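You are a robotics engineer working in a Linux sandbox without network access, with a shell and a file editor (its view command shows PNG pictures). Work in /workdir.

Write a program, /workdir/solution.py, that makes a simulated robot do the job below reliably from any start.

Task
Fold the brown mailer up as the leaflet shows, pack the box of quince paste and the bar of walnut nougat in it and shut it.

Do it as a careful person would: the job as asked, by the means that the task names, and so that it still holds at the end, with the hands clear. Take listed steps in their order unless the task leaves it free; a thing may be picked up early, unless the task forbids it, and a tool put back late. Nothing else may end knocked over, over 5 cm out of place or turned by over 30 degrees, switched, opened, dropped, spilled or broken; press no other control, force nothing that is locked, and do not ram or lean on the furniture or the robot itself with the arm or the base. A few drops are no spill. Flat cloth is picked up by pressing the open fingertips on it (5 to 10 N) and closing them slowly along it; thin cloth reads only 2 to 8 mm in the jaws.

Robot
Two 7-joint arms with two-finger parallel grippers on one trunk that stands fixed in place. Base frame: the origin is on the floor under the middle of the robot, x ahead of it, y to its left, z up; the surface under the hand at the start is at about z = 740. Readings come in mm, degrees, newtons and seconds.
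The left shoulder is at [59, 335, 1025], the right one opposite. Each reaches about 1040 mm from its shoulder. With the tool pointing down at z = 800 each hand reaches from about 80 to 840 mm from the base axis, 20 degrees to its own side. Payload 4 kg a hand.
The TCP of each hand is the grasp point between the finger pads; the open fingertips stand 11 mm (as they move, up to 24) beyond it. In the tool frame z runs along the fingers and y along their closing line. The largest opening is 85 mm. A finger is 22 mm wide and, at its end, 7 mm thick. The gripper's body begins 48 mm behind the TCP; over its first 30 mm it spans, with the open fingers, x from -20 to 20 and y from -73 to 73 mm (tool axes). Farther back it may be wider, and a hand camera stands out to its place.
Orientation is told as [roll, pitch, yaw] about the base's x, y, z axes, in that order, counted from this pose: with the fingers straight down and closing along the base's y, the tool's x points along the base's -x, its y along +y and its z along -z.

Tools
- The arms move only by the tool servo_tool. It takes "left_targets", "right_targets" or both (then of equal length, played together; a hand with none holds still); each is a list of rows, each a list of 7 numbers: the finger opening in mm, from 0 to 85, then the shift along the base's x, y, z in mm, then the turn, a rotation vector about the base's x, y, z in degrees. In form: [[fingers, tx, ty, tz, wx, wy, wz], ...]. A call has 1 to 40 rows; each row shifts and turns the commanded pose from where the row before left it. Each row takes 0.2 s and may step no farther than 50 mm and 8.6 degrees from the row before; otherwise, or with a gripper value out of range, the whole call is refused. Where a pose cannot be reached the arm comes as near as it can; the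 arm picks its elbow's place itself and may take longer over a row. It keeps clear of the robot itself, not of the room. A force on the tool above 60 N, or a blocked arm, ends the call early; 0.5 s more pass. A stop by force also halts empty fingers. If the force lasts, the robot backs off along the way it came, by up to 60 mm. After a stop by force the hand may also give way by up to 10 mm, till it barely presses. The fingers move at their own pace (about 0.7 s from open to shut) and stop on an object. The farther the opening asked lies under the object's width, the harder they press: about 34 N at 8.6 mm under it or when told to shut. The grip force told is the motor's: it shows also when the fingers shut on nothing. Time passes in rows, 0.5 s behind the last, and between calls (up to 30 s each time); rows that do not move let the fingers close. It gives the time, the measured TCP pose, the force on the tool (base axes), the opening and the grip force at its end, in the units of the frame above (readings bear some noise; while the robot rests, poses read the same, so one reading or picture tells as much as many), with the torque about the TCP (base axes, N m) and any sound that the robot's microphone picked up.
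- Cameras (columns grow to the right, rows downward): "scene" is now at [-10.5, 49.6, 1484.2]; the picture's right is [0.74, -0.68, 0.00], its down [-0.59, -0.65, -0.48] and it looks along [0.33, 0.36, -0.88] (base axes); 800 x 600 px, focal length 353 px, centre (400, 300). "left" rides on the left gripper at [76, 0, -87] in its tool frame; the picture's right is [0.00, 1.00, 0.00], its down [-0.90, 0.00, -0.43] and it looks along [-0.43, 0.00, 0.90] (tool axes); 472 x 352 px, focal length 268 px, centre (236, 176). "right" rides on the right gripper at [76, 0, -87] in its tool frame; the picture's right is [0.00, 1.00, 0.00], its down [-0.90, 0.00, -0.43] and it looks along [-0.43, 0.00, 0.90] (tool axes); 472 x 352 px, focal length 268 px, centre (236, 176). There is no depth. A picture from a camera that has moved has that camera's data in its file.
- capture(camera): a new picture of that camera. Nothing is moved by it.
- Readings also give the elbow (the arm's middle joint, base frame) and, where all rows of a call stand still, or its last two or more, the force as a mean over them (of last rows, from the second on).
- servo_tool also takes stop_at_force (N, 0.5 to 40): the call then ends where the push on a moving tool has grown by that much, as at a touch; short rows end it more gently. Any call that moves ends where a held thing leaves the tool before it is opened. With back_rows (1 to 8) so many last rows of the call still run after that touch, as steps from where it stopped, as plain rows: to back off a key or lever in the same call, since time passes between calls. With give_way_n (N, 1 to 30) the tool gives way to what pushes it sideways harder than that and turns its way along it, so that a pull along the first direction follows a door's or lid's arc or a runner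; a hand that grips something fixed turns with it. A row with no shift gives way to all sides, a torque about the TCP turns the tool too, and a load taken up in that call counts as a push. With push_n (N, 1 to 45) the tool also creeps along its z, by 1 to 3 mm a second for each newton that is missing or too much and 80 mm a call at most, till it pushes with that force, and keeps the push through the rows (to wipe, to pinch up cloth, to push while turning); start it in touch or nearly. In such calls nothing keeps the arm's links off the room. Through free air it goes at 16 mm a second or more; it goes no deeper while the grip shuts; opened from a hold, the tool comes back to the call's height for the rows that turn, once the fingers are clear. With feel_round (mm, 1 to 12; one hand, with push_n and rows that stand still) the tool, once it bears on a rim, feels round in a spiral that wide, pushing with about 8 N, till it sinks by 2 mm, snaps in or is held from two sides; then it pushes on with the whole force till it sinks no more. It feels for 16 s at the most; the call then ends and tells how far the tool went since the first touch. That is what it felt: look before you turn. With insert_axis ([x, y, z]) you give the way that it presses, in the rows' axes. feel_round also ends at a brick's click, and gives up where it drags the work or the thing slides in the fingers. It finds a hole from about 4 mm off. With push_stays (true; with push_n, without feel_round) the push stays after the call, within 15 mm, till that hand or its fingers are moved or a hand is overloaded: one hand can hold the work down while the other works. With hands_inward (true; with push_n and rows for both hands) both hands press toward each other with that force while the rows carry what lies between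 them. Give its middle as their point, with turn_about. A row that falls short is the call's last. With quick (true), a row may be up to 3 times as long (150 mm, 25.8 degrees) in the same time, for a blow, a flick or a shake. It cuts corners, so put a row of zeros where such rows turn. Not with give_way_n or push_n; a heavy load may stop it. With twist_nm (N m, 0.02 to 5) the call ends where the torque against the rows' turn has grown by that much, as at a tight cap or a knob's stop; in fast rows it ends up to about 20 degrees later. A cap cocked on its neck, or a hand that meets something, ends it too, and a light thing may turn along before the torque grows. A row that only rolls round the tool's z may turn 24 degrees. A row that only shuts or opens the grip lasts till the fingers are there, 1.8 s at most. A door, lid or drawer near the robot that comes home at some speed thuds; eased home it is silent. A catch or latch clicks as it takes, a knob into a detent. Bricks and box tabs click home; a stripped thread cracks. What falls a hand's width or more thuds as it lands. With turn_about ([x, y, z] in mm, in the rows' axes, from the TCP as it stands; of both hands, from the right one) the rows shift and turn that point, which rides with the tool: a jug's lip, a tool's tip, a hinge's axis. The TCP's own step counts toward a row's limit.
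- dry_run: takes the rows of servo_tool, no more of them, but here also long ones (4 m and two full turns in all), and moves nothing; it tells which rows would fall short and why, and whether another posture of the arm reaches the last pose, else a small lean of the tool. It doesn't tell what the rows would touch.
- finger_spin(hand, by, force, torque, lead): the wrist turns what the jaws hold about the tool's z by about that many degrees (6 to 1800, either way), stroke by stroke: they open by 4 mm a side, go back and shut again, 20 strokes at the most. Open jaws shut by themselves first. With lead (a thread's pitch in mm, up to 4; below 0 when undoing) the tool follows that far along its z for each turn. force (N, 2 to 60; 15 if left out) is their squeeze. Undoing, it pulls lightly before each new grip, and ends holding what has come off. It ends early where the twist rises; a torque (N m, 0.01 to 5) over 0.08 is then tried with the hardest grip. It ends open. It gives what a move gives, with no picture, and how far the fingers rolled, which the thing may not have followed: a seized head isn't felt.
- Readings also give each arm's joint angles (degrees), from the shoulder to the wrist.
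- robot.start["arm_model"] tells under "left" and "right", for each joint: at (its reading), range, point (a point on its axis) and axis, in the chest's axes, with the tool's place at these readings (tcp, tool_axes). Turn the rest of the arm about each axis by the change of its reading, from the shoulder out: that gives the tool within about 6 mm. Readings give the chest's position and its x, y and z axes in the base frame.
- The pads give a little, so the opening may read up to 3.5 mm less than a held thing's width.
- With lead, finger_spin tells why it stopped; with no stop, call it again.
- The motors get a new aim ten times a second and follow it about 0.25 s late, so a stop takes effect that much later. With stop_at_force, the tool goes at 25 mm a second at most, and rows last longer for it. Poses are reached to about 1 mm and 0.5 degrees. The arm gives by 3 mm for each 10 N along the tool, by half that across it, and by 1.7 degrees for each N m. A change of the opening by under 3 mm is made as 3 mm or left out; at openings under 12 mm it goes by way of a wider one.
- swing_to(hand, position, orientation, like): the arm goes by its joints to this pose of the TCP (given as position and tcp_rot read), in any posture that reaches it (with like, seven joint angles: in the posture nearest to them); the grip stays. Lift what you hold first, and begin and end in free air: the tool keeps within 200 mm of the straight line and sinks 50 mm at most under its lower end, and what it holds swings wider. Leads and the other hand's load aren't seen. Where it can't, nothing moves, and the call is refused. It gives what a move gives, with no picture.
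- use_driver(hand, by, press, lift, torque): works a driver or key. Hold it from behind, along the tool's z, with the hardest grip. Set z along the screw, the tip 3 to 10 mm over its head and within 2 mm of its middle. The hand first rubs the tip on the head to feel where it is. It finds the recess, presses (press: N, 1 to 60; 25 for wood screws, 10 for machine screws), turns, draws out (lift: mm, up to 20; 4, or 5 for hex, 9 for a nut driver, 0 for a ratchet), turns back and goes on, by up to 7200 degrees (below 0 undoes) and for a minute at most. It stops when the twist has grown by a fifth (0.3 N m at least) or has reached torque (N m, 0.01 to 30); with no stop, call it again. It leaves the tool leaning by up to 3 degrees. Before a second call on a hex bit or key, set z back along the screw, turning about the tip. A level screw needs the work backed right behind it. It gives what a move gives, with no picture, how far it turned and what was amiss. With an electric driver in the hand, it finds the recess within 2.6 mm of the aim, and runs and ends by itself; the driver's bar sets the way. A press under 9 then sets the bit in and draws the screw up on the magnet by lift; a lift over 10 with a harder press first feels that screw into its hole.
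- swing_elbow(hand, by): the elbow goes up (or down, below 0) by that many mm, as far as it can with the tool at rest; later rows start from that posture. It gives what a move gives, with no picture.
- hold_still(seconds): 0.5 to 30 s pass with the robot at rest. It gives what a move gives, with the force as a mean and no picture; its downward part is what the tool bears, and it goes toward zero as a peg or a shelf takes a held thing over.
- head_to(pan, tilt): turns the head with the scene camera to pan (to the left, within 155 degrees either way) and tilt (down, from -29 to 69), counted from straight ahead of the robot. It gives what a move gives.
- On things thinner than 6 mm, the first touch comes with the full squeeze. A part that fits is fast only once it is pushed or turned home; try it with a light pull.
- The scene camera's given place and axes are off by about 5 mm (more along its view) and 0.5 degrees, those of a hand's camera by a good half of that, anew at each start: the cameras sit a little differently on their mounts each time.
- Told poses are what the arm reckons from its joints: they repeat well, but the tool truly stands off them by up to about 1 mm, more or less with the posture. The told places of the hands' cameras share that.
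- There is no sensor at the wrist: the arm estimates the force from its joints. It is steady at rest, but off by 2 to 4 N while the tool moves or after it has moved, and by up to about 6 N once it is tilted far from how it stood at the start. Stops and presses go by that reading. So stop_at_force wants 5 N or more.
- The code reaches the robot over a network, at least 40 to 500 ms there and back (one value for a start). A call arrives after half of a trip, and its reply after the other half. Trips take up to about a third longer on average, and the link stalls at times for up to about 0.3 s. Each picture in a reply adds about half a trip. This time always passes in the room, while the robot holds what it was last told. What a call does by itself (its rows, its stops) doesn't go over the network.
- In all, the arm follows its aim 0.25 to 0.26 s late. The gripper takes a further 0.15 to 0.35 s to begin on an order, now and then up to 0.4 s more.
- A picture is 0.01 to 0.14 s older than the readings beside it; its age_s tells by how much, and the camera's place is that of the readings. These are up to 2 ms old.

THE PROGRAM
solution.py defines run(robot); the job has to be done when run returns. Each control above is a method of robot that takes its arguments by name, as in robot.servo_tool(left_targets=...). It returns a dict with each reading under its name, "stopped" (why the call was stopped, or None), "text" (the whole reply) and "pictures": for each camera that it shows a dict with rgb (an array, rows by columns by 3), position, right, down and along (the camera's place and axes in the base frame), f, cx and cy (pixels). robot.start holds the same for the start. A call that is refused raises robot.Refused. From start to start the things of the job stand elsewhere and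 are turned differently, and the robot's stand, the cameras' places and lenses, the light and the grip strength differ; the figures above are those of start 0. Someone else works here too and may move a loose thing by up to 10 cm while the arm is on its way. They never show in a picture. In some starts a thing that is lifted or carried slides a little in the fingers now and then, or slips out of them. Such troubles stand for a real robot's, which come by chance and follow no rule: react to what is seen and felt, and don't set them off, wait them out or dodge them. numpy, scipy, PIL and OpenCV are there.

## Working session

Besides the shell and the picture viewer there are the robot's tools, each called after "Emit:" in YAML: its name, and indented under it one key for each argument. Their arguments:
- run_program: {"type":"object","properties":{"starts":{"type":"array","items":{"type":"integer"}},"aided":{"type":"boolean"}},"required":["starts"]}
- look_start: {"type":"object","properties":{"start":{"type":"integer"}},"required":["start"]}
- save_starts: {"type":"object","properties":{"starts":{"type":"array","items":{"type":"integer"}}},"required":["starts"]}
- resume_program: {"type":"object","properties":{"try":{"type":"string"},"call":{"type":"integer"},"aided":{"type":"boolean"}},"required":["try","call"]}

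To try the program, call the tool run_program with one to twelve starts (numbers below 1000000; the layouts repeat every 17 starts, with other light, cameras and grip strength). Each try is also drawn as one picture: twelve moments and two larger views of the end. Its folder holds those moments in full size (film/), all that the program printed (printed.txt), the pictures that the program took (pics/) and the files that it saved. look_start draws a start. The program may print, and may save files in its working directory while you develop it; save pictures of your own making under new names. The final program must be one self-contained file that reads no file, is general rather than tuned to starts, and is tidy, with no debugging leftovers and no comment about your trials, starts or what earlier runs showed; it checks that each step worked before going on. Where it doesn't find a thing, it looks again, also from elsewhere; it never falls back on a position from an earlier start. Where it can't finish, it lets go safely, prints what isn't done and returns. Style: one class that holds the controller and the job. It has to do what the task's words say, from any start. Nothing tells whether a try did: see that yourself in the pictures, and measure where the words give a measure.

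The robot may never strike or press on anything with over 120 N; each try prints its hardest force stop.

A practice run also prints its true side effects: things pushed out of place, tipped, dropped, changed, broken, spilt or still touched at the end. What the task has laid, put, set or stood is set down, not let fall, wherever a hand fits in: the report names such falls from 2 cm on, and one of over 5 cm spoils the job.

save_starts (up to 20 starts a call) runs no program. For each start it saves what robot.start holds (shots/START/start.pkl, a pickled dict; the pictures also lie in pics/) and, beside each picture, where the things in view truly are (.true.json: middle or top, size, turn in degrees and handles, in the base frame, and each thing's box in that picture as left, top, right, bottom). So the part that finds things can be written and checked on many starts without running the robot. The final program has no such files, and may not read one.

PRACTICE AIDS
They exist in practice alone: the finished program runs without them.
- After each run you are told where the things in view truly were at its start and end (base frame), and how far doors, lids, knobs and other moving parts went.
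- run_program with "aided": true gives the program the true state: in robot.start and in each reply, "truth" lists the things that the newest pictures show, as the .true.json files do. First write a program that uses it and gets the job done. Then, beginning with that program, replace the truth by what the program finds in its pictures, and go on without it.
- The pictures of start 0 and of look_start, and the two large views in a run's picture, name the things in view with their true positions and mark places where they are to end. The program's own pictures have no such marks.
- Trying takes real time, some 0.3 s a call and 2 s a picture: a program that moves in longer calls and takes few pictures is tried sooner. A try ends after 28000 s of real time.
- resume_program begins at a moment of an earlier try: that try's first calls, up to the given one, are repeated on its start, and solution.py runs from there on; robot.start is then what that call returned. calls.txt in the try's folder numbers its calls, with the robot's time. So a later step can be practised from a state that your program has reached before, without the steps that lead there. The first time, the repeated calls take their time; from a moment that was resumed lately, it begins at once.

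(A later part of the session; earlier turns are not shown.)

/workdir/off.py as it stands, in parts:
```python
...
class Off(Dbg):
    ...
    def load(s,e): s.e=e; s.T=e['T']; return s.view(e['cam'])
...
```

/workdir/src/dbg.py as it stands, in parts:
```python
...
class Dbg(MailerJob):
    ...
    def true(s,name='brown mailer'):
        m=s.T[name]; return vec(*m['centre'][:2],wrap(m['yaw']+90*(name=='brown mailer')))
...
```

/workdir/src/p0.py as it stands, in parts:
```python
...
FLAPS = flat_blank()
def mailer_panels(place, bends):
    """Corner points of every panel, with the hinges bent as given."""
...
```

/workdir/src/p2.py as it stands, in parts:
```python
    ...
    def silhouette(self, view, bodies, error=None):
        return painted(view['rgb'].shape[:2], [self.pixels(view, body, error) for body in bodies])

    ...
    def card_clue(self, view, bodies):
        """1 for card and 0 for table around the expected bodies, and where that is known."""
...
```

```bash
cd /workdir; cat steps.py; cat off.py mont.py
```

```text
YAW={L:-360,R:0}; SY={L:1,R:-1}
def pin(c,h,q,f=34):
    """press the blank down; the mailer frame follows the finger"""
    c.mv(h,[up(q,100),up(q,12)]); c.mv(h,up(q,1.5),mm=6); p0=c.measured(h)[:2]
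    c.mv(h,[c.q[h]]*5,push_n=f,push_stays=True); d=c.measured(h)[:2]-p0
    c.o[:2]+=d; c.show(f'pin moved {np.round(d,1)}',h[0])
def shift(c,dx,dy=0): c.o=c.o+rz(c.a)@V(dx,dy,0)
def front(c):
    c.swing(L,c.at((42,-30,150),-90,(15,0)),45); pin(c,L,c.at((42,-30,3),-90,(15,0)),36)
    P=edge(c,R,(-56.5,-30),180,0,-1)
    c.mv(R,P(80,150)); z0,r=seat(c,R,P,64.5,180); shift(c,64.5-r)
    c.mv(R,[P(*((64.5-p)*cs(a)+(0,z0))) for a,p in ((10,11),(20,11),(30,10),(45,7))],mm=2.5); c.show('lift','r')
    c.mv(R,[P(60,28),P(72,18),P(72,4)],mm=8)
    c.mv(R,[P(*((64.5-p)*cs(a)+(0,-13))) for a,p in ((16,6),(30,6),(45,5),(60,3),(75,2))],mm=5)
    O=lambda a,r,lean:P(*(r*cs(a)+1.5*cs(a-90)+(0,1.5)),lean)
    c.mv(R,[O(*a) for a in ((90,50,0),(105,50,5),(120,48,12),(135,46,18),(147,45,22))],mm=5); c.show('over','r')
    for a in(157,167): c.mv(R,O(a,45,22),mm=3); c.show(f'over{a}','r')
    c.mv(R,[P(-25,42,18),P(-5,50,10),P(35,60),P(45,120)],mm=12); c.unpin(L); c.show('done','r')
def back(c):
    q=c.at((-22,-10,5),0,(-12,0))
    c.go(left=c.at((200,0,150),-180),right=up(q,130))
    pin(c,R,q,36)
    P=edge(c,L,(56.5,-10),0,-180,-1)
    z0,r=seat(c,L,P,233.5,0,9); shift(c,r-233.5)
    c.mv(L,[P(*(p*cs(a)+(0,z0))) for a,p in ((4,225),(8,225),(14,225),(22,224),(28,222))],mm=4); c.show('lift','l')
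    c.mv(L,[P(228,50),P(240,30),P(240,3)],mm=15)
    def E(a,p,lean=0,m=17): return P(*(p*cs(a)-m*cs(90-lean)),lean)
    c.mv(L,[E(*a) for a in ((5,228),(12,228),(20,228),(30,229),(40,229),(55,228))],mm=10); c.show('up','l')
    c.mv(L,[E(*a) for a in ((40,232),(25,236),(15,245))]+[P(235,130)],mm=25)
    def W(x,z,lean=0,g=70,grip=None): return c.at((56.5+x,110,z),-90,(lean,0),g,(0,g/2),grip)
    c.mv(L,[W(180,130,12),W(175,30,12),W(168,5,12)],mm=30); c.show('wing','l')
    def H(B,l,lean,m=32,**k): return W(*(chain((65,94),(B,l))-m*cs(90-lean)+(0,1.5)),lean,**k)
    c.mv(L,[H(8,14,12,34),H(18,24,12),H(34,31,8),H(52,36,0)],mm=10); c.show('push','l')
    def G(B,d=62,g=3,grip=0,lean=0):
        return W(*(chain((65,d),(B,90-B-lean))+(1.5,1.5)),lean,g,grip)
    c.mv(L,G(52,62,10,10),jaw=8); c.mv(L,[G(52)]*4); c.show('grip','l')
    c.mv(L,[G(62,65),G(75,68),G(90,69)],mm=5); c.show('top','l')
    F0=c.last['left_force'][2]
    for d in range(62,40,-5):
        c.mv(L,G(90,d),mm=4); c.show(f'd{d}','l')
        if c.last['left_force'][2]>5: break
    d=c.measured(L)[2]-TABLE-66.5+.5
    c.mv(L,[G(a,d) for a in (90,105,120,130,140)],mm=6); c.show(f'140 d={d:.1f}','l')
    for a in(150,160): c.mv(L,G(a,d),mm=5); c.show(f'a{a}','l')
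    c.mv(L,[G(a,d) for a in (140,125,110,95)]+[G(80,d,lean=8)],mm=10,deg=4); c.show('return','l')
    q=G(80,d,20,20,8); c.mv(L,q); c.show('open','l')
    q=q.copy(); q[:3]+=rz(c.a)@V(0,70,10); c.mv(L,[q,up(q,80)]); c.show('done','r')
def ear(c,h,sx,F,top=160,hh=30,r=38,lean=45):
    sy=SY[h]; H=V(sx*56.5,sy*90,1.5); e=V(0,sy,0)
    ty=V(0,sy*cs(lean)[0],-cs(lean)[1])
    def E(a,clear=0,r=r,dF=0):
        cf,sf=cs(F+dF); u=V(sx*cf,0,sf); n=V(-sx*sf,0,cf)
        ca,sa=cs(a); m=sa*e-ca*n
        return c.at(H+hh*u+r*(ca*e+sa*n)+m*(1.5+clear+11*abs(m[0])+7*abs(m@ty)),YAW[h],(0,sy*lean))
    q=E(-20,24,r+30); c.mv(h,[up(q,90),q,E(-20,20)])
    c.mv(h,[E(a) for a in (-20,0,20,45,70,90,110,130,145,top)],mm=7); c.show('over',h[0])
    c.mv(h,[E(130,4),E(100,4),E(70,8),E(70,30),up(E(70,45),70)],mm=15); c.show('off',h[0])
def ears(c):
    c.mv(L,c.at((60,230,200),-90)); c.swing(L,c.at((60,200,160),-360,(0,45)),60)
    ear(c,L,1,72); ear(c,L,-1,78)
    c.unpin(R); c.cap(); c.mailer()
    c.mv(R,c.at((0,-200,160),0,(0,-45)))
    c.swing(L,c.at((-5,50,160),-90),45); pin(c,L,c.at((-5,50,3),-90))
    ear(c,R,1,70); ear(c,R,-1,76)
def wall_pose(c,h,X=0):
    sy=SY[h]
    def S(y,z,lean=0,g=0,t=6.5,grip=None): return c.at((X,sy*(93.2+y),z),YAW[h],(0,sy*lean),g,(0,-sy*(g/2+t)),grip)
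    return S
def lift_side(c,h):
    P=wall_pose(c,h)
    c.mv(h,P(145,120))
    z0,r=seat(c,h,P,134.5,90*SY[h],10)
    c.mv(h,[P(*(V(r-62,z0)+(62-p)*cs(a))) for a,p in ((10,10),(20,10),(30,9),(42,7),(52,6))],mm=2.5); c.show('lift',h[0])
    c.mv(h,[P(128,32),P(142,20),P(142,z0+4)],mm=10)
    return r
def hold_ears(c):
    def Q(a,dz=0):
        x,z=47.5*cs(a)+48*cs(a+90)+(56.5,1.5)
        return c.at((0,97,z+dz),-90,gap=2*x-7)
    c.unpin(L); c.mv(L,[Q(62,70),Q(62,8)])
    for a in(62,70,78,85,90):
        c.mv(L,Q(a,-.5),jaw=4,mm=3)
    c.mv(L,[c.q[L]]*5,push_n=22,push_stays=True)
    c.show('held','l')
def side(c,h,r=133):
    S=wall_pose(c,h)
    def E(O,I,push=0,lean=0,m=14,T=8):
        e=chain((65.1,6.9,62-push),(O,T,I))+(r-134,1.5)
        return S(*(e-m*cs(90-lean)),lean)
    def K(O,I,r=41,t=6.5,g=0,lean=0,grip=None,T=10):
        return S(*(chain((65.1,6.9,r),(O,T,I))+(0,1.5)+1.5*cs(O+T+I-90)),lean,g,t,grip)
    c.mv(h,[E(0,16,3,T=0),E(3,25,3),E(12,33,2,5),E(28,38,1,10)],mm=5); c.show('edge',h[0])
    c.mv(h,[K(48,38,lean=10),K(64,42,lean=10,g=12),K(77,50,lean=10,g=40)],mm=7,jaw=5); c.show('rise',h[0])
    c.mv(h,[K(84,70,lean=10,g=48),K(85,86,lean=8,g=48)],mm=6,jaw=5); c.show('flat',h[0])
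    def N(O,I,T=10,r=35,margin=0):
        y,z=chain((65.1,6.9,r),(O,T,I))+(0,1.5)+1.5*cs(O+T+I-90)
        return S(y,z,0,2+65*cs(O)[0]+margin-y,0)
    c.mv(h,N(86,105,10,35,3),mm=3,jaw=3); c.show('crease',h[0])
    c.mv(h,[K(85,86,lean=8,g=48),K(77,55,lean=10,g=60,t=22),up(K(77,55,lean=10,g=60,t=22),70)],mm=12,jaw=6); c.show('off',h[0])
def hold_wall(c,h,X=0,to=None,f=30,t=0):
    G=lambda g,grip=None:c.at((X,SY[h]*89.8,30),YAW[h],(-t,0),gap=g,grip=grip)
    c.mv(h,[up(G(30),80),G(30)],mm=25); c.mv(h,[G(10,0)]*2)
    if to: c.o[:2]=to[:2]; c.a=to[2]; c.mv(h,G(10,0),mm=15,deg=4)
    c.mv(h,[G(10,0)]*5,push_n=f,push_stays=True); p=c.measured(h)[:2]; c.o[:2]+=p-G(10)[:2]; c.show('hold',h[0])
def let_go(c,h):
    c.sync(h); c.mv(h,up(c.q[h],10)); q=c.q[h].copy(); q[6]=q[9]=26; c.mv(h,[q]*2); c.sync(h); c.mv(h,up(c.q[h],120)); c.sync(h)
def close_side(c,h,free=None,t=37,X=28):
    sy=SY[h]
    def A(O,lean=25,g=56,back=0):
        y,z=52*cs(O)+1.5*cs(O-90)+(0,1.5)+back*cs(O-lean)
        return c.at((X,sy*(93.2+y),z),YAW[h],(0,sy*(lean+90-O)),g,(0,sy*g/2))
    def N(g,z,t=t,y=1.5,grip=None): return c.at((X,sy*(93.2+y),z+11*cs(t)[1]),YAW[h],(-t,0),g,(0,sy*g/2),grip)
    c.mv(h,[up(A(50,back=70),50),A(46,back=70),A(46)],mm=20); c.show('in',h[0])
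    c.mv(h,[A(O) for O in (55,65,75,83,91)],mm=6); c.show('upright',h[0])
    c.mv(h,[A(91,12,46),N(35,53,0)],mm=5,jaw=4,deg=4); c.show('flat',h[0])
    c.mv(h,[N(31,46,10),N(30,34),N(30,27)],mm=5,jaw=4,deg=5); c.show('down',h[0])
    c.mv(h,[N(21,20),N(15,14)],mm=2,jaw=3); c.show('g15',h[0])
    if free: c.unpin(free)
    def step(dz,grip,mm=2):
        F=c.last[h+'_force']; q=c.q[h].copy(); q[:3]+=(F[0]/2,F[1]/2,dz); q[9]=grip
        r=c.mv(h,q,mm=mm); c.show(f'dz{dz} g{grip}',h[0]); return 'click' in c.heard
    c.heard=''
    c.mv(h,N(10,12,grip=8.3),mm=.5); c.show('g8',h[0])
    for k in range(9):
        if step(-5,8.3) or c.last[h+'_force'][2]>38: break
    for g in (13,5,13,5,13):
        if step(-1,g,.4) and g==13: break
    z=c.measured(h)[2]-TABLE-11*cs(t)[1]
    c.mv(h,[N(16,z,y=4.5),N(30,25,y=12)],mm=5); c.mv(h,up(c.q[h],100)); c.show('open',h[0])
HX,HZ=57.6,66.4
def wing(c,h,top=132):
    sy=SY[h]; y0={L:-270,R:-90}[h]
    def G(W,g=3,grip=0,dx=0,lean=20,dz=0):
        e=V(-cs(W)[1],sy*cs(W)[0])
        return c.at((*(V(HX+dx,sy*82)+33*e),131+dz),y0+sy*W,lean*e,g,grip=grip)
    c.mv(h,[G(0,70,70,18,dz=110),G(0,70,70,18)],mm=25); c.show('around',h[0])
    c.mv(h,[G(0,8,8),G(0),G(0)],mm=4,jaw=10); c.show('grip',h[0])
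    for W in(30,60,90,top): c.mv(h,[G(W-15),G(W,lean=20 if W<100 else 16)],mm=8,deg=6); c.show(f'W{W}',h[0])
    c.mv(h,[G(110),G(90),G(72)],mm=12); c.show('back',h[0])
    c.mv(h,[G(72,40,40,8),G(72,40,40,8),G(72,40,40,8,dz=120)],mm=25); c.show('off',h[0])
def dirx(a): return V(-cs(a)[1],cs(a)[0])
def lidpt(lam,u,T=0,r=0,out=0):
    return V(HX,HZ)+u*dirx(lam)+r*dirx(lam+T)+out*dirx(lam+T-90)
def tuck(c,h,Y=15,side=35,top=95):
    sy=SY[h]; yaw={L:-270,R:-90}[h]
    def G(lam,T,g=3,grip=0,tilt=None,r=24,dx=0,dz=0,dy=0):
        x,z=lidpt(lam,109.7,T,r,1.5)
        return c.tilted((x+dx,sy*(Y+dy),z+dz),yaw,lam+T if tilt is None else tilt,sy*side,g,(0,-sy*g/2),grip)
    c.mv(h,[G(0,0,70,70,dx=50,dy=100,dz=60),G(0,0,70,70,dx=50,dy=40,dz=50),G(0,0,70,70,dx=50)],mm=25); c.show('around',h[0]+'j')
    c.mv(h,[G(0,0,8,8),G(0,0),G(0,0)],mm=5,jaw=10); c.show('grip',h[0])
    for T in range(20,top+1,20): c.mv(h,[G(-t/7,t) for t in (T-10,T)],mm=12,deg=6); c.show(f'T{T}',h[0]+'j'*(T>60))
    c.mv(h,[G(-t/7,t) for t in range(top-20,45,-10)],mm=12,deg=6); c.show('back',h[0])
    c.mv(h,[G(-7,50,30,30,r=24,dx=8,dz=10)]*2+[G(-7,50,30,30,r=90,dx=8,dz=10,dy=50)],mm=12); c.show('off',h[0])
def squeeze(c,W0=66,u=82,w=30,to=52):
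    def S(h,W,lam,out=0,dz=0):
        x,z=lidpt(lam,u,90,w*cs(W)[1])
        return c.tilted((x,SY[h]*(83.5+w*cs(W)[0]+out),z+dz),{L:-270,R:-90}[h],lam-20,SY[h]*45,0,(11,0))
    def both(ws,**k): c.go(**{h:[S(h,*w) for w in ws] for h in(L,R)},**k)
    both([(W0,-10,60,60),(W0,-10,14)]); c.show('beside')
    both([(W0,-10),(85,-10),(102,-10)],mm=4); c.show('squeezed')
    for lam in(10,30,40,to):
        both([(102,l) for l in(lam-15,lam-10,lam-5,lam) if lam<40 or l==lam],mm=6); c.show(f'lam{lam}')
    both([(88,to)],mm=4); c.show('eased')
    both([(88,to,25),(88,to,90,70)],mm=15); c.cap(); c.show('off')
def shut(c,h=L,Y=0,yaw=-90,side=0,l0=50):
    sg=1 if yaw==-90 else -1
    def A(lam,u,tilt,g,up=0):
        x,z=lidpt(lam,u,out=1.5+up)
        return c.tilted((x,Y,z),yaw,tilt,side,g,(0,sg*g/2))
    def Vs(lam,T,a=30,b=36):
        d=lidpt(lam,109.7,T,b,1.5)-lidpt(lam,109.7-a,out=1.5)
        return A(lam,109.7-a,np.degrees(np.arctan2(-d[1],-d[0])),min(85,np.hypot(*d)))
    q=Vs(l0,45); c.mv(h,[up(q,90),up(q,15)],mm=25); c.show('over',h[0])
    for lam,T in((l0,45),(l0,60),(l0,75),(l0,95),(l0,114),(58,114),(64,110),(70,105)):
        c.mv(h,Vs(lam,T),mm=4,jaw=4,deg=4,stop_at_force=20); c.show(f'V{lam},{T}',h[0])
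    c.mv(h,A(72,82,15,70),mm=4,jaw=8,deg=4,stop_at_force=20); c.show('opened',h[0])
    for lam in(80,88,92,96):
        c.mv(h,A(lam,82,0,70),mm=4,stop_at_force=20); c.show(f'lam{lam}',h[0])
    c.mv(h,up(c.q[h],120),mm=10); c.show('off',h[0])
def pinch(c,W0=66,u=66,w=34,lam=-10,side=70):
    def S(h,W,back=10,out=0,dz=0,grip=None):
        d=w*cs(W)[1]-1.5*cs(W)[0]; g=d+1.5+back
        x,z=lidpt(lam,u,90,d)
        return c.tilted((x,SY[h]*(83.5+w*cs(W)[0]+out),z+dz),{L:-270,R:-90}[h],lam,SY[h]*side,g,(0,SY[h]*g/2),grip)
    def both(ws,**k): c.go(**{h:[S(h,*w) for w in ws] for h in(L,R)},**k)
    both([(W0,12,70,50),(W0,12,20)]); c.show('beside')
    both([(W0,12),(85,12),(102,10),(120,6)],mm=4,jaw=4); c.show('120')
    both([(140,2),(155,0)],mm=4,jaw=4); c.show('155')
    both([(172,0,0,0,0)]*3,mm=4,jaw=4); c.show('closed')
    both([(150,4),(120,10),(95,12),(80,12)],mm=8,jaw=6); c.show('eased')
    both([(80,12,70,50)],mm=15); c.cap(); c.show('off')
def stop(c,x=-58.5,dz=0): return c.at((x,0,42+dz),0,(-32,0),70,(-11,0))
def shut(c,h=L,Y=20,yaw=-90,side=15):
    sg=1 if yaw==-90 else -1
    def A(lam,u,tilt,g,up=0):
        x,z=lidpt(lam,u,out=1.5+up)
        return c.tilted((x,Y,z),yaw,tilt,side,g,(0,sg*g/2))
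    def Vs(lam,T,a=30,b=36):
        d=lidpt(lam,109.7,T,b,1.5)-lidpt(lam,109.7-a,out=1.5)
        return A(lam,109.7-a,np.degrees(np.arctan2(-d[1],-d[0])),min(85,np.hypot(*d)))
    q=A(-18,96,-8,85); c.mv(h,[up(q,90),q],mm=25); c.show('behind',h[0])
    for lam,u,t in((0,93,-8),(15,90,-10),(25,88,-14),(35,85,-20)):
        c.mv(h,A(lam,u,t,85),mm=6); c.show(f'lam{lam}',h[0])
    c.go(right=stop(c,-64,-10),left=A(46,82,-25,85),mm=6); c.show('lam46',h[0])
    c.mv(R,stop(c,-130)); c.mv(R,c.at((-100,-200,200),0))
    c.cap(); print('calls',c.n-1)
    c.mv(h,A(48,80,-25,62),jaw=8); c.show('over',h[0])
    for lam,T in((48,45),(48,60),(48,75),(48,95),(50,112),(58,112),(64,110),(70,105)):
        c.mv(h,Vs(lam,T),mm=4,jaw=4,deg=4,stop_at_force=20); c.show(f'V{lam},{T}',h[0])
    c.mv(h,A(72,82,15,70),mm=4,jaw=8,deg=4,stop_at_force=20); c.show('opened',h[0])
    for lam in(80,88,92,96):
        c.mv(h,A(lam,82,0,70),mm=4,stop_at_force=20); c.show(f'lam{lam}',h[0])
    c.mv(h,up(c.q[h],120),mm=10); c.show('off',h[0])
SIDE={L:-270,R:-90}
def rim(c,h,X=-5,f=20):
    """a nearly level hand presses the top of a side wall"""
    P=lambda z,out=0:c.at((X,SY[h]*(91.5+out),z),SIDE[h],(0,SY[h]*76),0,(-11,0))
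    c.mv(h,[P(130,70),P(80,10),P(76)],mm=25)
    c.mv(h,P(56),mm=3,stop_at_force=f); c.show('rim',h[0]+'j')
def sweep(c,h,u=66,w=36,lam=-5,side=70):
    def S(W,back=10,out=0,dz=0,grip=None):
        d=w*cs(W)[1]-1.5*cs(W)[0]-7*max(0,cs(W)[0])**.3; g=max(d+1.5+back,20*(W<120))
        x,z=lidpt(lam,u,90,d)
        return c.tilted((x,SY[h]*(83.5+w*cs(W)[0]+out),z+dz),SIDE[h],lam,SY[h]*side,g,(0,SY[h]*g/2),grip)
    c.mv(h,[S(-40,12,70,80),S(-40,12,70),S(-40,12,8)]); c.show('behind',h[0])
    for W in(30,60,90): c.mv(h,[S(W-30,14),S(W-15,14),S(W,14)],mm=6,jaw=6); c.show(f'W{W}',h[0])
    c.mv(h,[S(105,14),S(120,8)],mm=4,jaw=4); c.show('120',h[0])
    c.mv(h,[S(140,3),S(155,0)],mm=4,jaw=4); c.show('155',h[0])
    c.mv(h,[S(172,0,0,0,0)]*3,mm=4,jaw=4); c.show('closed',h[0])
    c.mv(h,[S(150,4),S(120,12),S(95,14),S(80,14),S(80,14,70,50)],mm=10,jaw=6); c.show('off',h[0])
def shut(c,h,side=15,b=34):
    sy=SY[h]
    def A(lam,T,tilt,g,out=0,dz=0):
        x,z=lidpt(lam,109.7,T,b,1.5+out)
        return c.tilted((x,0,z+dz),SIDE[h],tilt,sy*side,g,(0,sy*(g/2+7*(lam+T-tilt<90))))
    c.mv(h,[A(-8,45,0,60,10,60),A(-8,45,0,60,10)],mm=25); c.show('over',h[0])
    for w in((-5,54,0,60),(15,63,0,60),(28,73,0,60),(38,85,5,60),(46,100,10,55),(50,115,15,50),(58,115,18,48),(64,112,20,48),(70,108,22,48)):
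        c.mv(h,A(*w),mm=5,jaw=4,deg=4,stop_at_force=15); c.show(f'V{w[:2]}',h[0])
    def D(x,z,tilt,g): return c.tilted((x,0,z),SIDE[h],tilt,sy*side,g,(0,-sy*g/2))
    for w in((-8,93,22,60),(-12,84,18,60),(-12,74,12,60),(-12,64,10,60)):
        c.mv(h,D(*w),mm=3,jaw=4,stop_at_force=15); c.show(f'D{w[:2]}',h[0])
    c.mv(h,up(c.q[h],100),mm=8); c.show('off',h[0])
"""offline harness"""
import pickle,glob,sys,time,numpy as np
exec(''.join(open(f).read() for f in sorted(glob.glob('src/p[0-9].py'))+['src/dbg.py']))
class Off(Dbg):
    def __init__(s): s.camera_error=np.zeros(6); s.place=np.zeros(3); s.bends=dict.fromkeys(FLAPS,0.); s.notes=[]
    def call(s,control,**kw): return {'pictures':{s.e['cam']:s.e['pic']}}
    def load(s,e): s.e=e; s.T=e['T']; return s.view(e['cam'])
    def note(s,*a): s.notes.append(a[1])
def err(p,t,per=360): return 'None' if p is None else ff((*(p-t)[:2],wrap(p[2]-t[2],per)),1)
"""mont.py RUNGLOB [slice] [cols]: montage of logged pictures"""
import sys,glob,pickle,numpy as np
from PIL import Image,ImageDraw
g=sys.argv[1]
if g=='l': g=sorted(glob.glob('runs/*/'))[-1][5:8]
L=[]
for d in sorted(glob.glob(f'runs/{g}*/log.pkl')): L+=[(d.split('/')[1],e) for e in eval("pickle.load(open(d,'rb'))["+(sys.argv[2] if len(sys.argv)>2 else ':')+"]")]
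w,h=472,352; cols=min(int(sys.argv[3]) if len(sys.argv)>3 else 4,len(L)); W=Image.new('RGB',(w*cols,h*((len(L)+cols-1)//cols)))
for i,(d,e) in enumerate(L):
    im=Image.fromarray(np.asarray(e['pic']['rgb'],np.uint8)).resize((w,h)).point(lambda v:int(255*(v/255)**0.7)); ImageDraw.Draw(im).text((4,4),f"{d} {e['n']}",fill=(0,255,255))
    W.paste(im,((i%cols)*w,(i//cols)*h))
W.save('pics/a.png'); print(len(L))
```

```bash
cd /workdir; python mont.py 077 -5: 3; python - <<'P'
import pickle,glob
L=pickle.load(open(glob.glob('runs/077*/log.pkl')[0],'rb'))
print([(e['n'],e['cam']) for e in L])
P
```

```text
5
[(6, 'scene'), (8, 'left'), (10, 'left'), (12, 'left'), (19, 'left'), (24, 'left'), (30, 'left'), (32, 'left'), (34, 'left'), (36, 'left'), (55, 'left'), (74, 'left'), (105, 'left'), (138, 'left'), (173, 'left')]
```

View /workdir/pics/a.png

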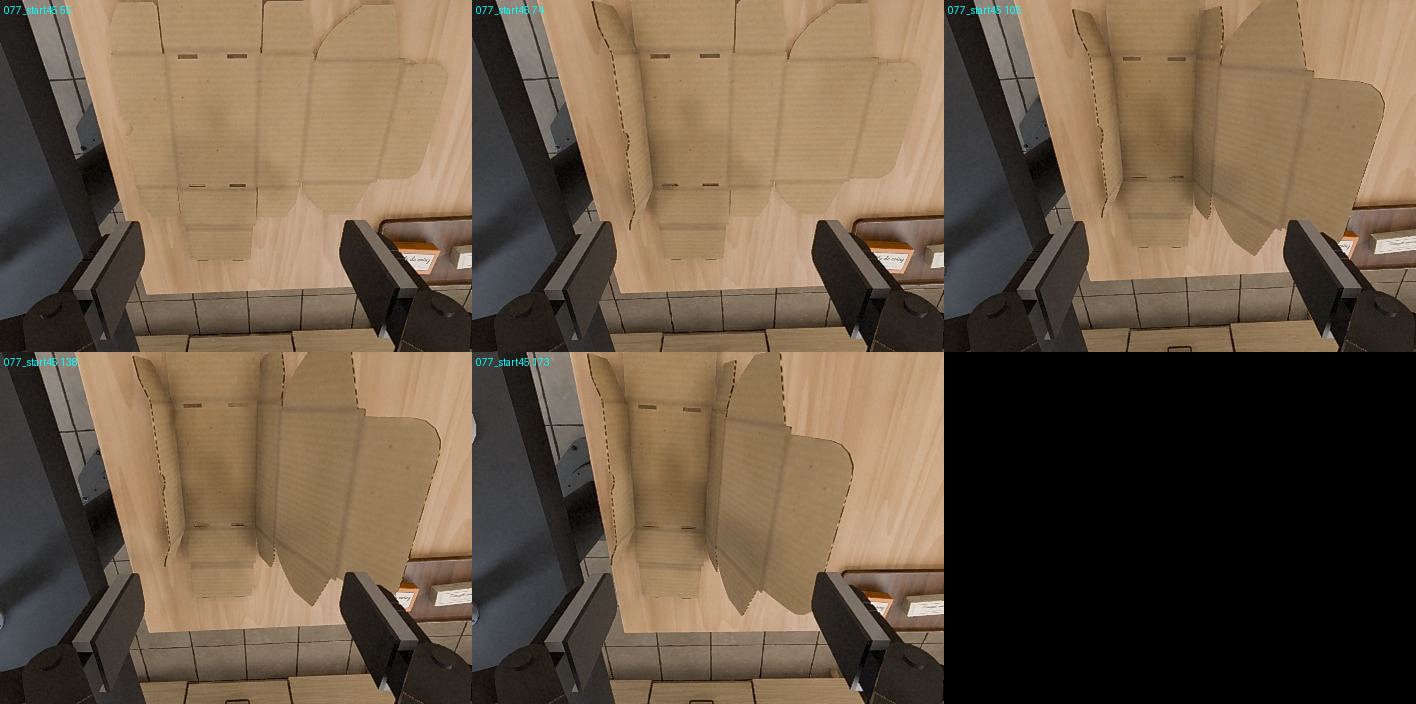

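```bash
cd /workdir; cat > w6.py <<'P'
from off import *
from PIL import Image
L=pickle.load(open(glob.glob('runs/077*/log.pkl')[0],'rb'))
rows=[]
for e in L[-3:]:
    c=Off(); v=c.load(e); c.camera_error=e['err']; c.place=c.true()
    c.bends={k:e['T']['brown mailer '+k]['now'] for k in FLAPS}
    b=mailer_panels(c.place,c.bends); ev,kn=c.card_clue(v,b); s=c.silhouette(v,b)
    im=np.dstack([np.clip(ev/2+.25,0,1)*255]*3); im[~kn]=(0,0,120); im[(s>.2)&(s<.8)]=(255,0,0)
    red,yel,li=v['colour']
    rows.append(np.hstack([im,np.dstack([np.clip(red*2+.5,0,1)*255]*3),np.dstack([np.clip(li/2+.7,0,1)*255]*3)]))
Image.fromarray(np.vstack(rows).astype(np.uint8)).save('pics/a.png')
P
python w6.py
```

```text
(no output)
```

View /workdir/pics/a.png

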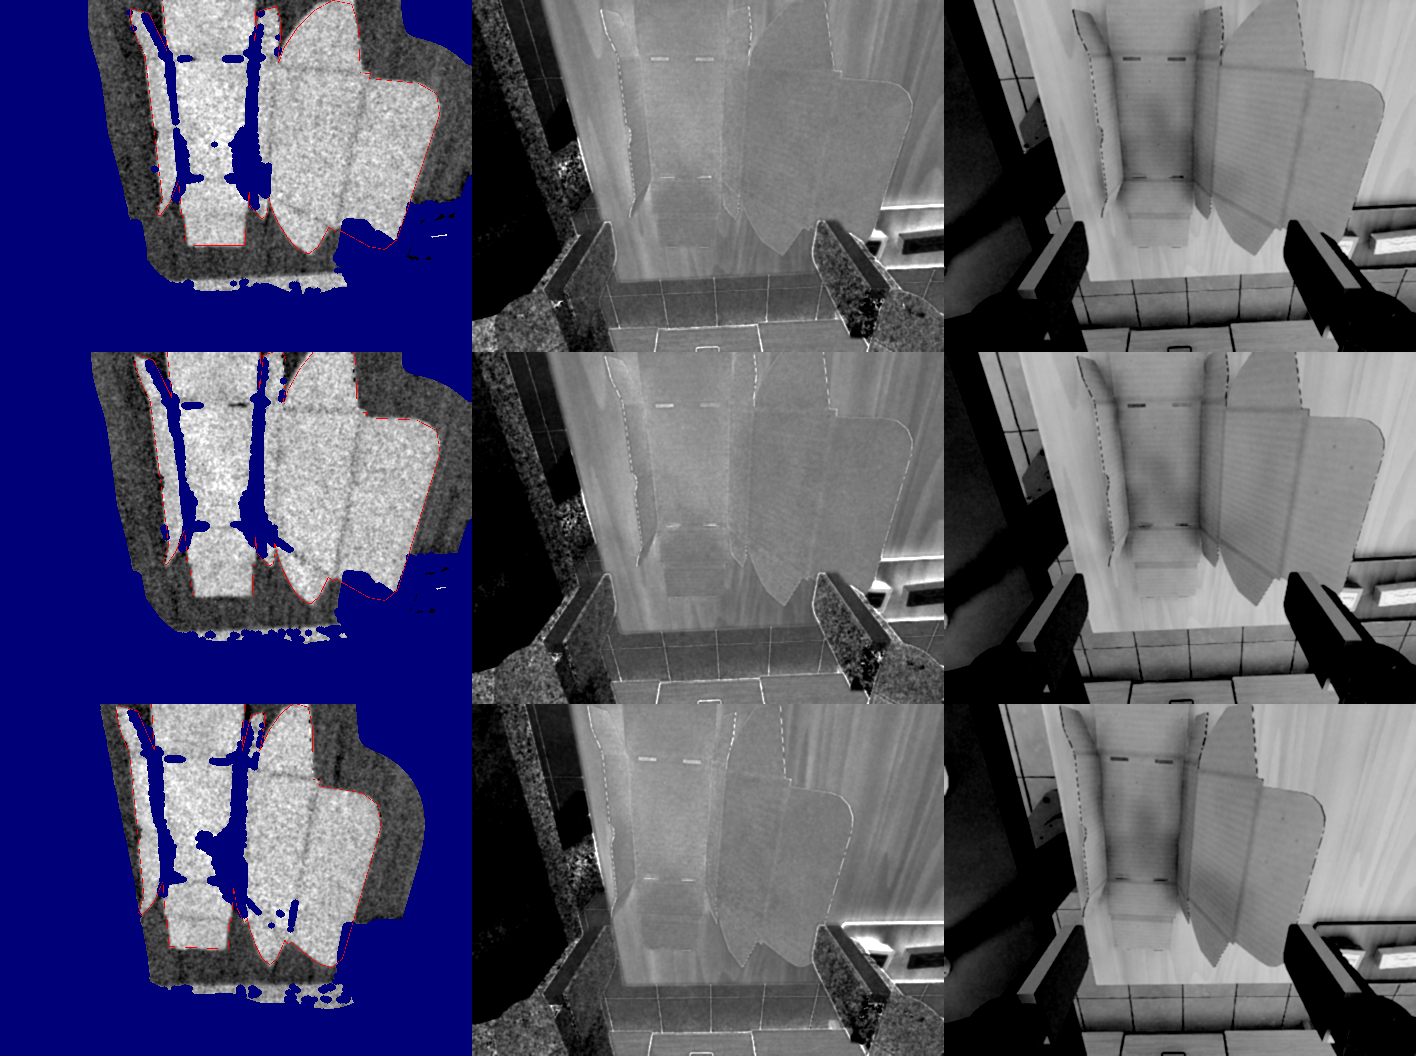

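```bash
cd /workdir; ls runs/077*/; ls runs | wc -l; ls runs | tail -12; python - <<'P'
import pickle
s=pickle.load(open('shots/0/start.pkl','rb'))
print(s['arm_model']['left']['range'])
P
grep -il "someone\|moved" runs/*/*.txt | head; nproc
```

```text
calls.txt
film
film.png
log.pkl
moves.txt
pics
printed.txt
solution.py
state.pkl
81
071_start0
072_start0
073_start17
073_start22
073_start25
074_start22
074_start25
074_start37
074_start45
075_start45
076_start45
077_start45
[[-175.0, 175.0], [-126.0, 126.0], [-175.0, 175.0], [2.0, 145.0], [-175.0, 175.0], [-117.0, 117.0], [-175.0, 175.0]]
runs/039_start0/printed.txt
runs/040_start0/printed.txt
runs/051_start0/printed.txt
runs/052_start0/printed.txt
runs/063_start0/printed.txt
2
```

```bash
cd /workdir; ls ex; for f in $(ls -t ex | head -14); do echo "== $f"; cat ex/$f | cut -c1-260; echo; done | head -150
```

```text
e1.py
e2.py
e3.py
e4.py
e5.py
e6.py
e7.py
f1.py
f2.py
f3.py
f4.py
g1.py
g2.py
g3.py
g4.py
h1.py
h2.py
h3.py
h4.py
h5.py
h6.py
h7.py
h8.py
h9.py
i1.py
i2.py
i3.py
i4.py
i5.py
j1.py
j2.py
j3.py
k1.py
k2.py
m1.py
m2.py
steps_old.py
== m2.py
def job(c):
    c.make_room(); c.fold_walls()

== m1.py
def job(c):
    c.swing(RIGHT,pose((470,-300,1060),-45),15)
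    c.swing(LEFT,pose((450,600,1080),-90),45)
    print([np.round(c.reading[h+'_joint angles']) for h in SIGN])
    c.call('head_to',pan=22,tilt=55); c.call('capture',camera='scene')
    c.place=c.true()
    for yaw,z,X,Y in((-90,340,60,20),(-180,260,60,0),(-270,340,60,-20)):
        ok=c.move(LEFT,c.at((X,Y,z),yaw)); c.call('capture',camera=LEFT); print(ok,np.round(c.reading['left_joint angles']))
    q,n=c.true(QUINCE),c.true(NOUGAT); m=(q+n)/2
    ok=c.move(LEFT,pose((*m[:2],TABLE+200),-270)); c.call('capture',camera=LEFT); print(ok,np.round(c.reading['left_joint angles']))
    ok=c.move(LEFT,pose((*q[:2],TABLE+70),wrap(q[2]+90+270,180)-270,gap=85)); c.call('capture',camera=LEFT)
    ok=c.move(LEFT,pose((*n[:2],TABLE+70),wrap(n[2]+270,180)-270,gap=60)); c.call('capture',camera=LEFT)

== k2.py
def job(robot):
    c=C(robot); c.mailer(); c.mute=('rfe','rbe','lfe','lbe','rO','rI','rT','lO','lI','lT','F','B','lW','rW'); c.feet=False
    rim(c,R,f=25); c.mv(L,c.at((0,150,280),-270,(0,15),60)); c.cap(); print('calls',c.n-1)
    shut(c,L); c.wait(3); c.cap(); c.cap(L); c.show('end','l'); print('calls',c.n-1,c.heard)

== k1.py
def job(robot):
    c=C(robot); c.mailer(); c.mute=('rfe','rbe','lfe','lbe','rO','rI','rT','lO','lI','lT','F','B'); c.feet=False
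    c.q[R][6]=10; c.q[R][9]=0; let_go(c,R); c.mv(R,c.at((0,-200,200),-90)); c.mv(L,c.at((0,200,230),-270)); c.cap(); c.mailer()
    rim(c,R); sweep(c,L); rim(c,L); c.mv(R,up(c.q[R],30)); sweep(c,R); c.cap(); c.show('end','lrj'); print('calls',c.n-1)

== j3.py
def job(robot):
    c=C(robot); c.mailer(); c.mute=('rfe','rbe','lfe','lbe','rO','rI','rT','lO','lI','lT','F','B','lW','rW'); c.feet=False
    c.go(left=c.at((0,150,280),-270),right=c.at((-60,-200,220),-90)); c.mv(L,c.at((40,100,280),-90))
    c.mv(R,c.at((-120,-150,220),0)); c.mv(R,[stop(c,-90,60),stop(c,-70),stop(c)],mm=20); c.cap(); print('calls',c.n-1)
    shut(c); c.wait(3); c.cap(); c.cap(L); c.show('end','l'); print('calls',c.n-1)

== j2.py
def job(robot):
    c=C(robot); c.mailer(); c.mute=('rfe','rbe','lfe','lbe','rO','rI','rT','lO','lI','lT','F','lW','rW'); c.feet=False
    c.cap(); tuck(c,R,top=100); c.cap(); c.show('end','lrj'); print('calls',c.n-1)

== j1.py
def job(robot):
    c=C(robot); c.mailer(); c.mute=('rfe','rbe','lfe','lbe','rO','rI','rT','lO','lI','lT','B','F'); c.feet=False
    c.q[L][6]=10; c.q[L][9]=0; c.sync(L); c.mv(L,up(c.q[L],10)); c.sync(L)
    q=c.q[L].copy(); q[:2]+=(-70,-70); q2=c.q[R].copy(); q2[:3]+=(-70,-90,30)
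    c.go(left=q,right=q2,mm=15); c.mv(L,[c.q[L]]*5,push_n=30,push_stays=True); c.cap(); c.mailer(); c.show('moved','lrj')
    print('calls',c.n-1)
    tuck(c); c.cap(); c.show('end','lrj'); print('calls',c.n-1)

== i4.py
def job(robot):
    c=C(robot); c.mailer(); c.mute=('rfe','rbe','lfe','lbe','rO','rI','rT','lO','lI','lT','B','F'); c.feet=False
    c.mv(L,c.at((-38,130,200),-300)); let_go(c,R); c.mv(R,c.at((20,-150,240),-90))
    hold_wall(c,L,X=-36,t=12); c.cap()
    wing(c,R); print('calls',c.n-1)
    tuck(c); c.cap(); c.mv(R,c.at((-60,-250,250),-180)); let_go(c,L); c.mv(L,c.at((-60,200,280),-270)); c.mv(L,c.at((0,100,280),-90)); c.cap(); c.mailer(); print('calls',c.n-1)
    shut(c,L); c.wait(3); c.cap(); c.cap(L); c.show('end','lrj')

== i5.py
def job(robot):
    c=C(robot); c.mailer(); c.mute=('rfe','rbe','lfe','lbe','rO','rI','rT','lO','lI','lT','B','F'); c.feet=False
    c.cap(); print(c.q)
    c.mv(L,c.at((-25,130,200),-300)); c.show('a'); let_go(c,R); c.show('b'); c.mv(R,c.at((20,-150,240),-90)); c.show('c')
    G=lambda z:c.at((-25,89.8,z),-360,gap=30)
    for z in (130,110,90,70,50,30): c.mv(L,G(z)); c.show(f'z{z}','l')
    c.cap(); c.cap(R)

== i3.py
def job(robot):
    c=C(robot); c.mailer(); c.mute=('rfe','rbe','L','rO','rI','rT')
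    hold_wall(c,R,to=(495,240,0))
    c.mv(L,c.at((-50,230,200),-90)); c.swing(L,c.at((0,240,140),-360),60); c.cap(); c.cap(L)
    r=lift_side(c,L); side(c,L,r); print('calls',c.n-1); c.cap()
    close_side(c,L); c.cap(); c.cap(L); c.show('end','lj')

== i2.py
def job(robot):
    c=C(robot); c.mailer(); c.a=0; h=R; sy=-1; c.mute=('lbe','lfe','rfe','rbe','L')
    c.o=V(395,250,TABLE); t=37
    def N(g,z,y=1.5,grip=None,X=28): return c.at((X,sy*(93.2+y),z+11*cs(t)[1]),YAW[h],(-t,0),g,(0,sy*g/2),grip)
    c.q[R]=N(30,27); c.cap()
    c.mv(h,[N(21,20),N(15,14)],mm=2,jaw=3); c.show('g15','r')
    c.unpin(L); c.show('free','r')
    q=N(10,12,grip=9.3); c.mv(h,q,mm=.5); c.show('g9','r')
    def step(dz,grip,mm=2):
        F=c.last[h+'_force']; q=c.q[h].copy(); q[:3]+=(F[0]/2,F[1]/2,dz); q[9]=grip; c.mv(h,q,mm=mm); c.show(f'dz{dz} g{grip}','r')
    for k in range(9):
        step(-5,9.3)
        if c.last[h+'_force'][2]>36: break
    step(-1,9.3,.5)
    for g in (13,6,13): step(-1,g,.4)
    z=c.measured(h)[2]-TABLE-11*cs(t)[1]
    c.mv(h,N(16,z,y=4.5),mm=5); c.show('eased','r')
    q=N(30,25,12); c.mv(R,q); c.show('open','r'); c.mv(R,up(q,110)); c.cap(L); c.cap(); c.show('end','rj')

== i1.py
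def job(robot):
    c=C(robot); c.mailer(); c.a=0; h=R; sy=-1
    c.o=V(395,250,TABLE)
    def N(g,z,t=46,y=1.5,grip=None,X=36): return c.at((X,sy*(93.2+y),z+11*cs(t)[1]),YAW[h],(-t,0),g,(0,sy*g/2),grip)
    c.q[R]=N(30,27,38,X=28)
    c.mv(h,[N(30,32,25,X=28),N(30,32,25,X=-5)],mm=4,deg=3); c.show('moved','r')
    c.mv(h,N(10,32,25,X=-5),mm=2,jaw=3); c.mv(h,[c.q[h]]*2); c.show('g10','r')
    c.unpin(L); c.cap(); c.show('unpinned','r')
    m=c.T['brown mailer']['centre']; dx=m[0]-395
    def A(z): return c.at((36+dx,-88,z),-90,(8,15))
    c.mv(L,[up(A(80),80),A(80)]); c.cap(L); c.show('above')
    for z in (72,68,64,60,56,53):
        c.mv(L,A(z),mm=2); c.show(f'z{z}')
        if c.last['left_force'][2]>42: break
    for g in (13,16,13,9,4):
        c.mv(h,N(max(g,9),32,25,X=-5,grip=g),mm=2); c.show(f'g{g}')
    c.cap(L)
    q=N(30,32,25,12,X=-5); c.mv(R,q); c.show('open'); c.unpin(L); c.cap(R); c.cap(L); c.cap(); c.show('end','rj')

== h9.py
def job(robot):
    c=C(robot); c.mailer(); c.a=0; h=R; sy=-1
    c.o=V(395,250,TABLE)
    def N(g,z,t=46,y=1.5,grip=None,X=36): return c.at((X,sy*(93.2+y),z+11*cs(t)[1]),YAW[h],(-t,0),g,(0,sy*g/2),grip)
    z=-7.3; c.q[R]=N(9,z)
    for g in(4,0,9,4,9):
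        r=c.mv(h,[N(9,z,grip=g)]*3); c.show(f'g{g}','r')
    print(r['text'])
    for k in range(3):
        if c.last[h+'_force'][2]>48: break
        z-=4; c.mv(h,N(9,z),mm=2); c.show(f'press{z:.0f}',h[0])
    z=c.measured(h)[2]-TABLE-11*cs(46)[1]
    c.mv(h,N(9,z),mm=5); c.show('eased','r')
    q=N(30,25,46,12); c.mv(R,q); c.show('open','r'); c.mv(R,up(q,110)); c.cap(R); c.unpin(L); c.cap(L); c.cap(); c.show('end','rj')

== h8.py
def job(robot):
    c=C(robot); c.mailer(); c.a=0; h=R; sy=-1
    c.o=V(395,250,TABLE)
    def N(g,z,t=46,y=1.5,grip=None,X=36): return c.at((X,sy*(93.2+y),z+11*cs(t)[1]),YAW[h],(-t,0),g,(0,sy*g/2),grip)
    c.q[R]=N(30,27,38,X=28)
    c.mv(h,N(30,24),mm=3,deg=3); c.show('tilt','r')
    for z in(20,16,12,8):
        c.mv(h,N(30,z),mm=3); c.show(f'z{z}',h[0])
        if c.last[h+'_force'][2]>8: break
    z=c.measured(h)[2]-TABLE-11*cs(46)[1]
    c.mv(h,N(9,z),mm=2,jaw=3); c.mv(h,[N(9,z)]*2); c.show('g9','r')
    for k in range(8):
        z-=4; c.mv(h,N(9,z),mm=2); c.show(f'press{z:.0f}',h[0])
        if c.last[h+'_force'][2]>46: break
    c.cap(R); z=c.measured(h)[2]-TABLE-11*cs(46)[1]
    c.mv(h,N(9,z),mm=5); c.show('eased','r')
```

```bash
cd /workdir; ls -t pics | head -30; for r in 066 067 068 069 070 071 072; do echo "== $r"; tail -n 200 runs/$r*/solution.py | sed -n '/^def job/,$p' | head -8 | cut -c1-200; done; tail -32 runs/072*/printed.txt | cut -c1-170
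```

```text
a.png
acc.npy
m2.png
m1.png
m0.png
== 066
def job(robot):
    c=C(robot); c.mailer(); c.mute=('rfe','rbe','lfe','lbe','rO','rI','rT','lO','lI','lT','F','B'); c.feet=False
    let_go(c,L); q=c.q[L].copy(); q[:3]+=(60,200,60); c.mv(L,q); c.cap(); c.mailer(); print('calls',c.n-1)
    shut(c,R,side=-25); c.wait(3); c.cap(); c.cap(R); c.show('end','lrj'); print('calls',c.n-1)
== 067
def job(robot):
    c=C(robot); c.mailer(); c.mute=('rfe','rbe','lfe','lbe','rO','rI','rT','lO','lI','lT','F','B'); c.feet=False
    c.q[L][6]=10; c.q[L][9]=0; c.sync(L); c.mv(L,up(c.q[L],10)); c.sync(L)
    q=c.q[L].copy(); q[:2]+=(70,70); c.mv(L,q,mm=15)
    let_go(c,L); c.cap(); c.mailer(); c.mv(L,c.at((0,150,280),-270)); c.mv(L,c.at((40,100,280),-90))
    c.mv(R,c.at((-120,-150,220),0)); c.mv(R,[stop(c,-90,60),stop(c,-70),stop(c)],mm=20); c.cap(); c.show('stop','rj'); print('calls',c.n-1)
    shut(c); c.wait(3); c.cap(); c.cap(L); c.show('end','l'); print('calls',c.n-1)
== 068
def job(robot):
    c=C(robot); c.mailer(); c.mute=('rfe','rbe','lfe','lbe','rO','rI','rT','lO','lI','lT','F','B'); c.feet=False
    c.q[L][6]=10; c.q[L][9]=0; c.sync(L); c.mv(L,up(c.q[L],10)); c.sync(L)
    q=c.q[L].copy(); q[:2]+=(70,70); c.mv(L,q,mm=15)
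    let_go(c,L); c.cap(); c.mailer(); c.mv(L,c.at((-30,200,230),-270)); c.mv(R,c.at((0,-200,230),-90)); print('calls',c.n-1)
    squeeze(c); c.wait(3); c.cap(); c.show('end','lrj'); print('calls',c.n-1)
== 069
def job(robot):
    c=C(robot); c.mailer(); c.mute=('rfe','rbe','lfe','lbe','rO','rI','rT','lO','lI','lT','F','B'); c.feet=False
    print(c.q[L][3],c.q[R][3]); c.q[L][3]=-270; c.q[R][3]=-90; c.sync(L); c.sync(R)
    pinch(c); c.wait(3); c.cap(); c.show('end','lrj'); print('calls',c.n-1)
== 070
def job(robot):
    c=C(robot); c.mailer(); c.mute=('rfe','rbe','lfe','lbe','rO','rI','rT','lO','lI','lT','F','B','lW','rW'); c.feet=False
    c.go(left=c.at((0,150,280),-270),right=c.at((-60,-200,220),-90)); c.mv(L,c.at((40,100,280),-90))
    c.mv(R,c.at((-120,-150,220),0)); c.mv(R,[stop(c,-90,60),stop(c,-70),stop(c)],mm=20); c.cap(); print('calls',c.n-1)
    shut(c); c.wait(3); c.cap(); c.cap(L); c.show('end','l'); print('calls',c.n-1)
== 071
def job(robot):
    c=C(robot); c.mailer(); c.mute=('rfe','rbe','lfe','lbe','rO','rI','rT','lO','lI','lT','F','B'); c.feet=False
    c.q[R][6]=10; c.q[R][9]=0; let_go(c,R); c.mv(R,c.at((0,-200,200),-90)); c.mv(L,c.at((0,200,230),-270)); c.cap(); c.mailer()
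    rim(c,R); sweep(c,L); rim(c,L); c.mv(R,up(c.q[R],30)); sweep(c,R); c.cap(); c.show('end','lrj'); print('calls',c.n-1)
== 072
def job(robot):
    c=C(robot); c.mailer(); c.mute=('rfe','rbe','lfe','lbe','rO','rI','rT','lO','lI','lT','F','B','lW','rW'); c.feet=False
    rim(c,R,f=25); c.mv(L,c.at((0,150,280),-270,(0,15),60)); c.cap(); print('calls',c.n-1)
    shut(c,L); c.wait(3); c.cap(); c.cap(L); c.show('end','l'); print('calls',c.n-1,c.heard)
[2] rim | r(-5.2,-89.7,67.4) F(-1.3,-3.8,13.8) g0.0/24.3 | m[0, 1, 1] y0 t0 L=-13 T=51 J[16, 67, -4, 97, -101, 69, 164]sw5
calls 4
[5] over | l(61.3,-0.2,209.0) F(0.5,1.6,1.2) g59.8/0.2 | m[0, 1, 1] y0 t0 L=-13 T=51
[6] V(-5, 54) | l(42.2,0.0,198.6) F(0.9,0.4,3.5) g60.5/0.1 | m[0, 1, 1] y0 t0 L=-6 T=58
[7] V(15, 63) | l(-3.5,-0.5,179.9) F(0.8,1.7,2.5) g60.5/0.2 | m[0, 1, 1] y0 t0 L=14 T=69
[8] V(28, 73) | l(-27.6,-0.5,158.2) F(0.4,2.3,2.4) g60.5/0.5 | m[0, 1, 1] y0 t0 L=30 T=70
[9] V(38, 85) | l(-39.8,-0.5,136.1) F(-0.4,-0.4,2.8) g60.5/1.2 | m[0, 1, 1] y0 t0 L=41 T=82
[10] V(46, 100) | l(-43.3,-0.6,115.7) F(-3.1,1.5,5.4) g55.8/2.3 | m[0, 1, 1] y0 t0 L=50 T=98
[11] V(50, 115) | l(-38.5,0.1,104.1) F(-3.0,1.3,5.5) g51.3/2.2 | m[3, 1, 1] y-1 t0 L=55 T=108
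[12] V(58, 115) | l(-43.2,-0.5,90.5) F(-3.4,3.1,4.0) g49.0/2.0 | m[3, 1, 1] y-1 t0 L=63 T=108
[13] V(64, 112) | l(-47.0,-0.5,79.8) F(-3.2,2.1,4.5) g49.0/1.7 | m[3, 1, 1] y-1 t0 L=69 T=104
[14] V(70, 108) | l(-49.2,-0.3,69.9) F(-1.8,1.7,3.0) g49.3/2.0 | m[3, 1, 1] y-1 t0 L=74 T=101
[15] D(-8, 93) | l(-7.8,-0.1,92.2) F(0.9,1.3,1.0) g60.9/0.0 | m[3, 1, 1] y-1 t0 L=74 T=101
[16] D(-12, 84) | l(-11.5,-0.5,84.5) F(0.9,2.7,4.5) g61.2/1.0 | m[3, 1, 1] y-1 t0 L=77 T=100
[17] D(-12, 74) | l(-13.0,-0.6,73.7) F(-1.9,0.9,4.3) g60.9/0.3 | m[3, 1, 1] y-1 t0 L=86 T=94
[18] D(-12, 64) | l(-11.3,-0.7,66.8) F(-1.5,1.3,8.1) g61.5/2.0 | m[3, 1, 1] y-1 t0 L=92 T=88
[19] off | l(-12.3,-0.8,163.2) F(-0.7,1.3,0.6) g60.9/0.0 | m[3, 1, 1] y-1 t0 L=92 T=88
[22] end | l(-12.2,-0.6,162.8) F(-0.8,1.4,0.5) g60.9/0.1 | m[3, 1, 1] y-1 t0 L=92 T=88
calls 22 
```

```bash
cd /workdir; ls runs/002*/pics runs/003*/pics 2>/dev/null | head -30; grep -l -i leaflet ex/*.py; cat shots/0/pics/000_scene.true.json | python -c "
import json,sys
d=json.load(sys.stdin)
for t in (d if isinstance(d,list) else d.get('things',[])): print({k:v for k,v in t.items() if k not in('box',)})" | cut -c1-260 | grep -v "brown mailer [a-z]" 
```

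```text
runs/002_start0/pics:
000_left.json
000_left.png
000_right.json
000_right.png
000_scene.json
000_scene.png
008_scene.json
008_scene.png

runs/003_start0/pics:
000_left.json
000_left.png
000_right.json
000_right.png
000_scene.json
000_scene.png
002_left.json
002_left.png
004_left.json
004_left.png
007_left.json
007_left.png
009_left.json
009_left.png
011_left.json
011_left.png
014_left.json
014_left.png
016_left.json
{'name': 'brown mailer', 'centre': [446.0, 617.0, 741.0], 'size': [186.0, 113.0, 3.0], 'yaw': -103.0, 'tilt': 0, 'foot_top_z': [740.0, 743.0]}
{'name': 'box of quince paste', 'centre': [530.0, 228.0, 753.0], 'size': [75.0, 50.0, 19.0], 'yaw': 169.0, 'tilt': 0, 'foot_top_z': [744.0, 763.0]}
{'name': 'bar of walnut nougat', 'centre': [407.0, 239.0, 753.0], 'size': [100.0, 32.0, 18.0], 'yaw': 180.0, 'tilt': 0, 'foot_top_z': [744.0, 762.0]}
```

```bash
cd /workdir; python - <<'P'
import glob
from PIL import Image
fs=sorted(glob.glob('runs/003_start0/pics/*_left.png')+glob.glob('runs/003_start0/pics/*_right.png'))[2:]
print(fs)
W=Image.new('RGB',(236*5,176*((len(fs)+4)//5)))
for i,f in enumerate(fs): W.paste(Image.open(f).resize((236,176)),((i%5)*236,(i//5)*176))
W.save('pics/a.png')
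P
```

```text
['runs/003_start0/pics/002_left.png', 'runs/003_start0/pics/004_left.png', 'runs/003_start0/pics/007_left.png', 'runs/003_start0/pics/009_left.png', 'runs/003_start0/pics/011_left.png', 'runs/003_start0/pics/014_left.png', 'runs/003_start0/pics/016_left.png', 'runs/003_start0/pics/018_left.png', 'runs/003_start0/pics/021_left.png', 'runs/003_start0/pics/023_left.png', 'runs/003_start0/pics/025_left.png']
```

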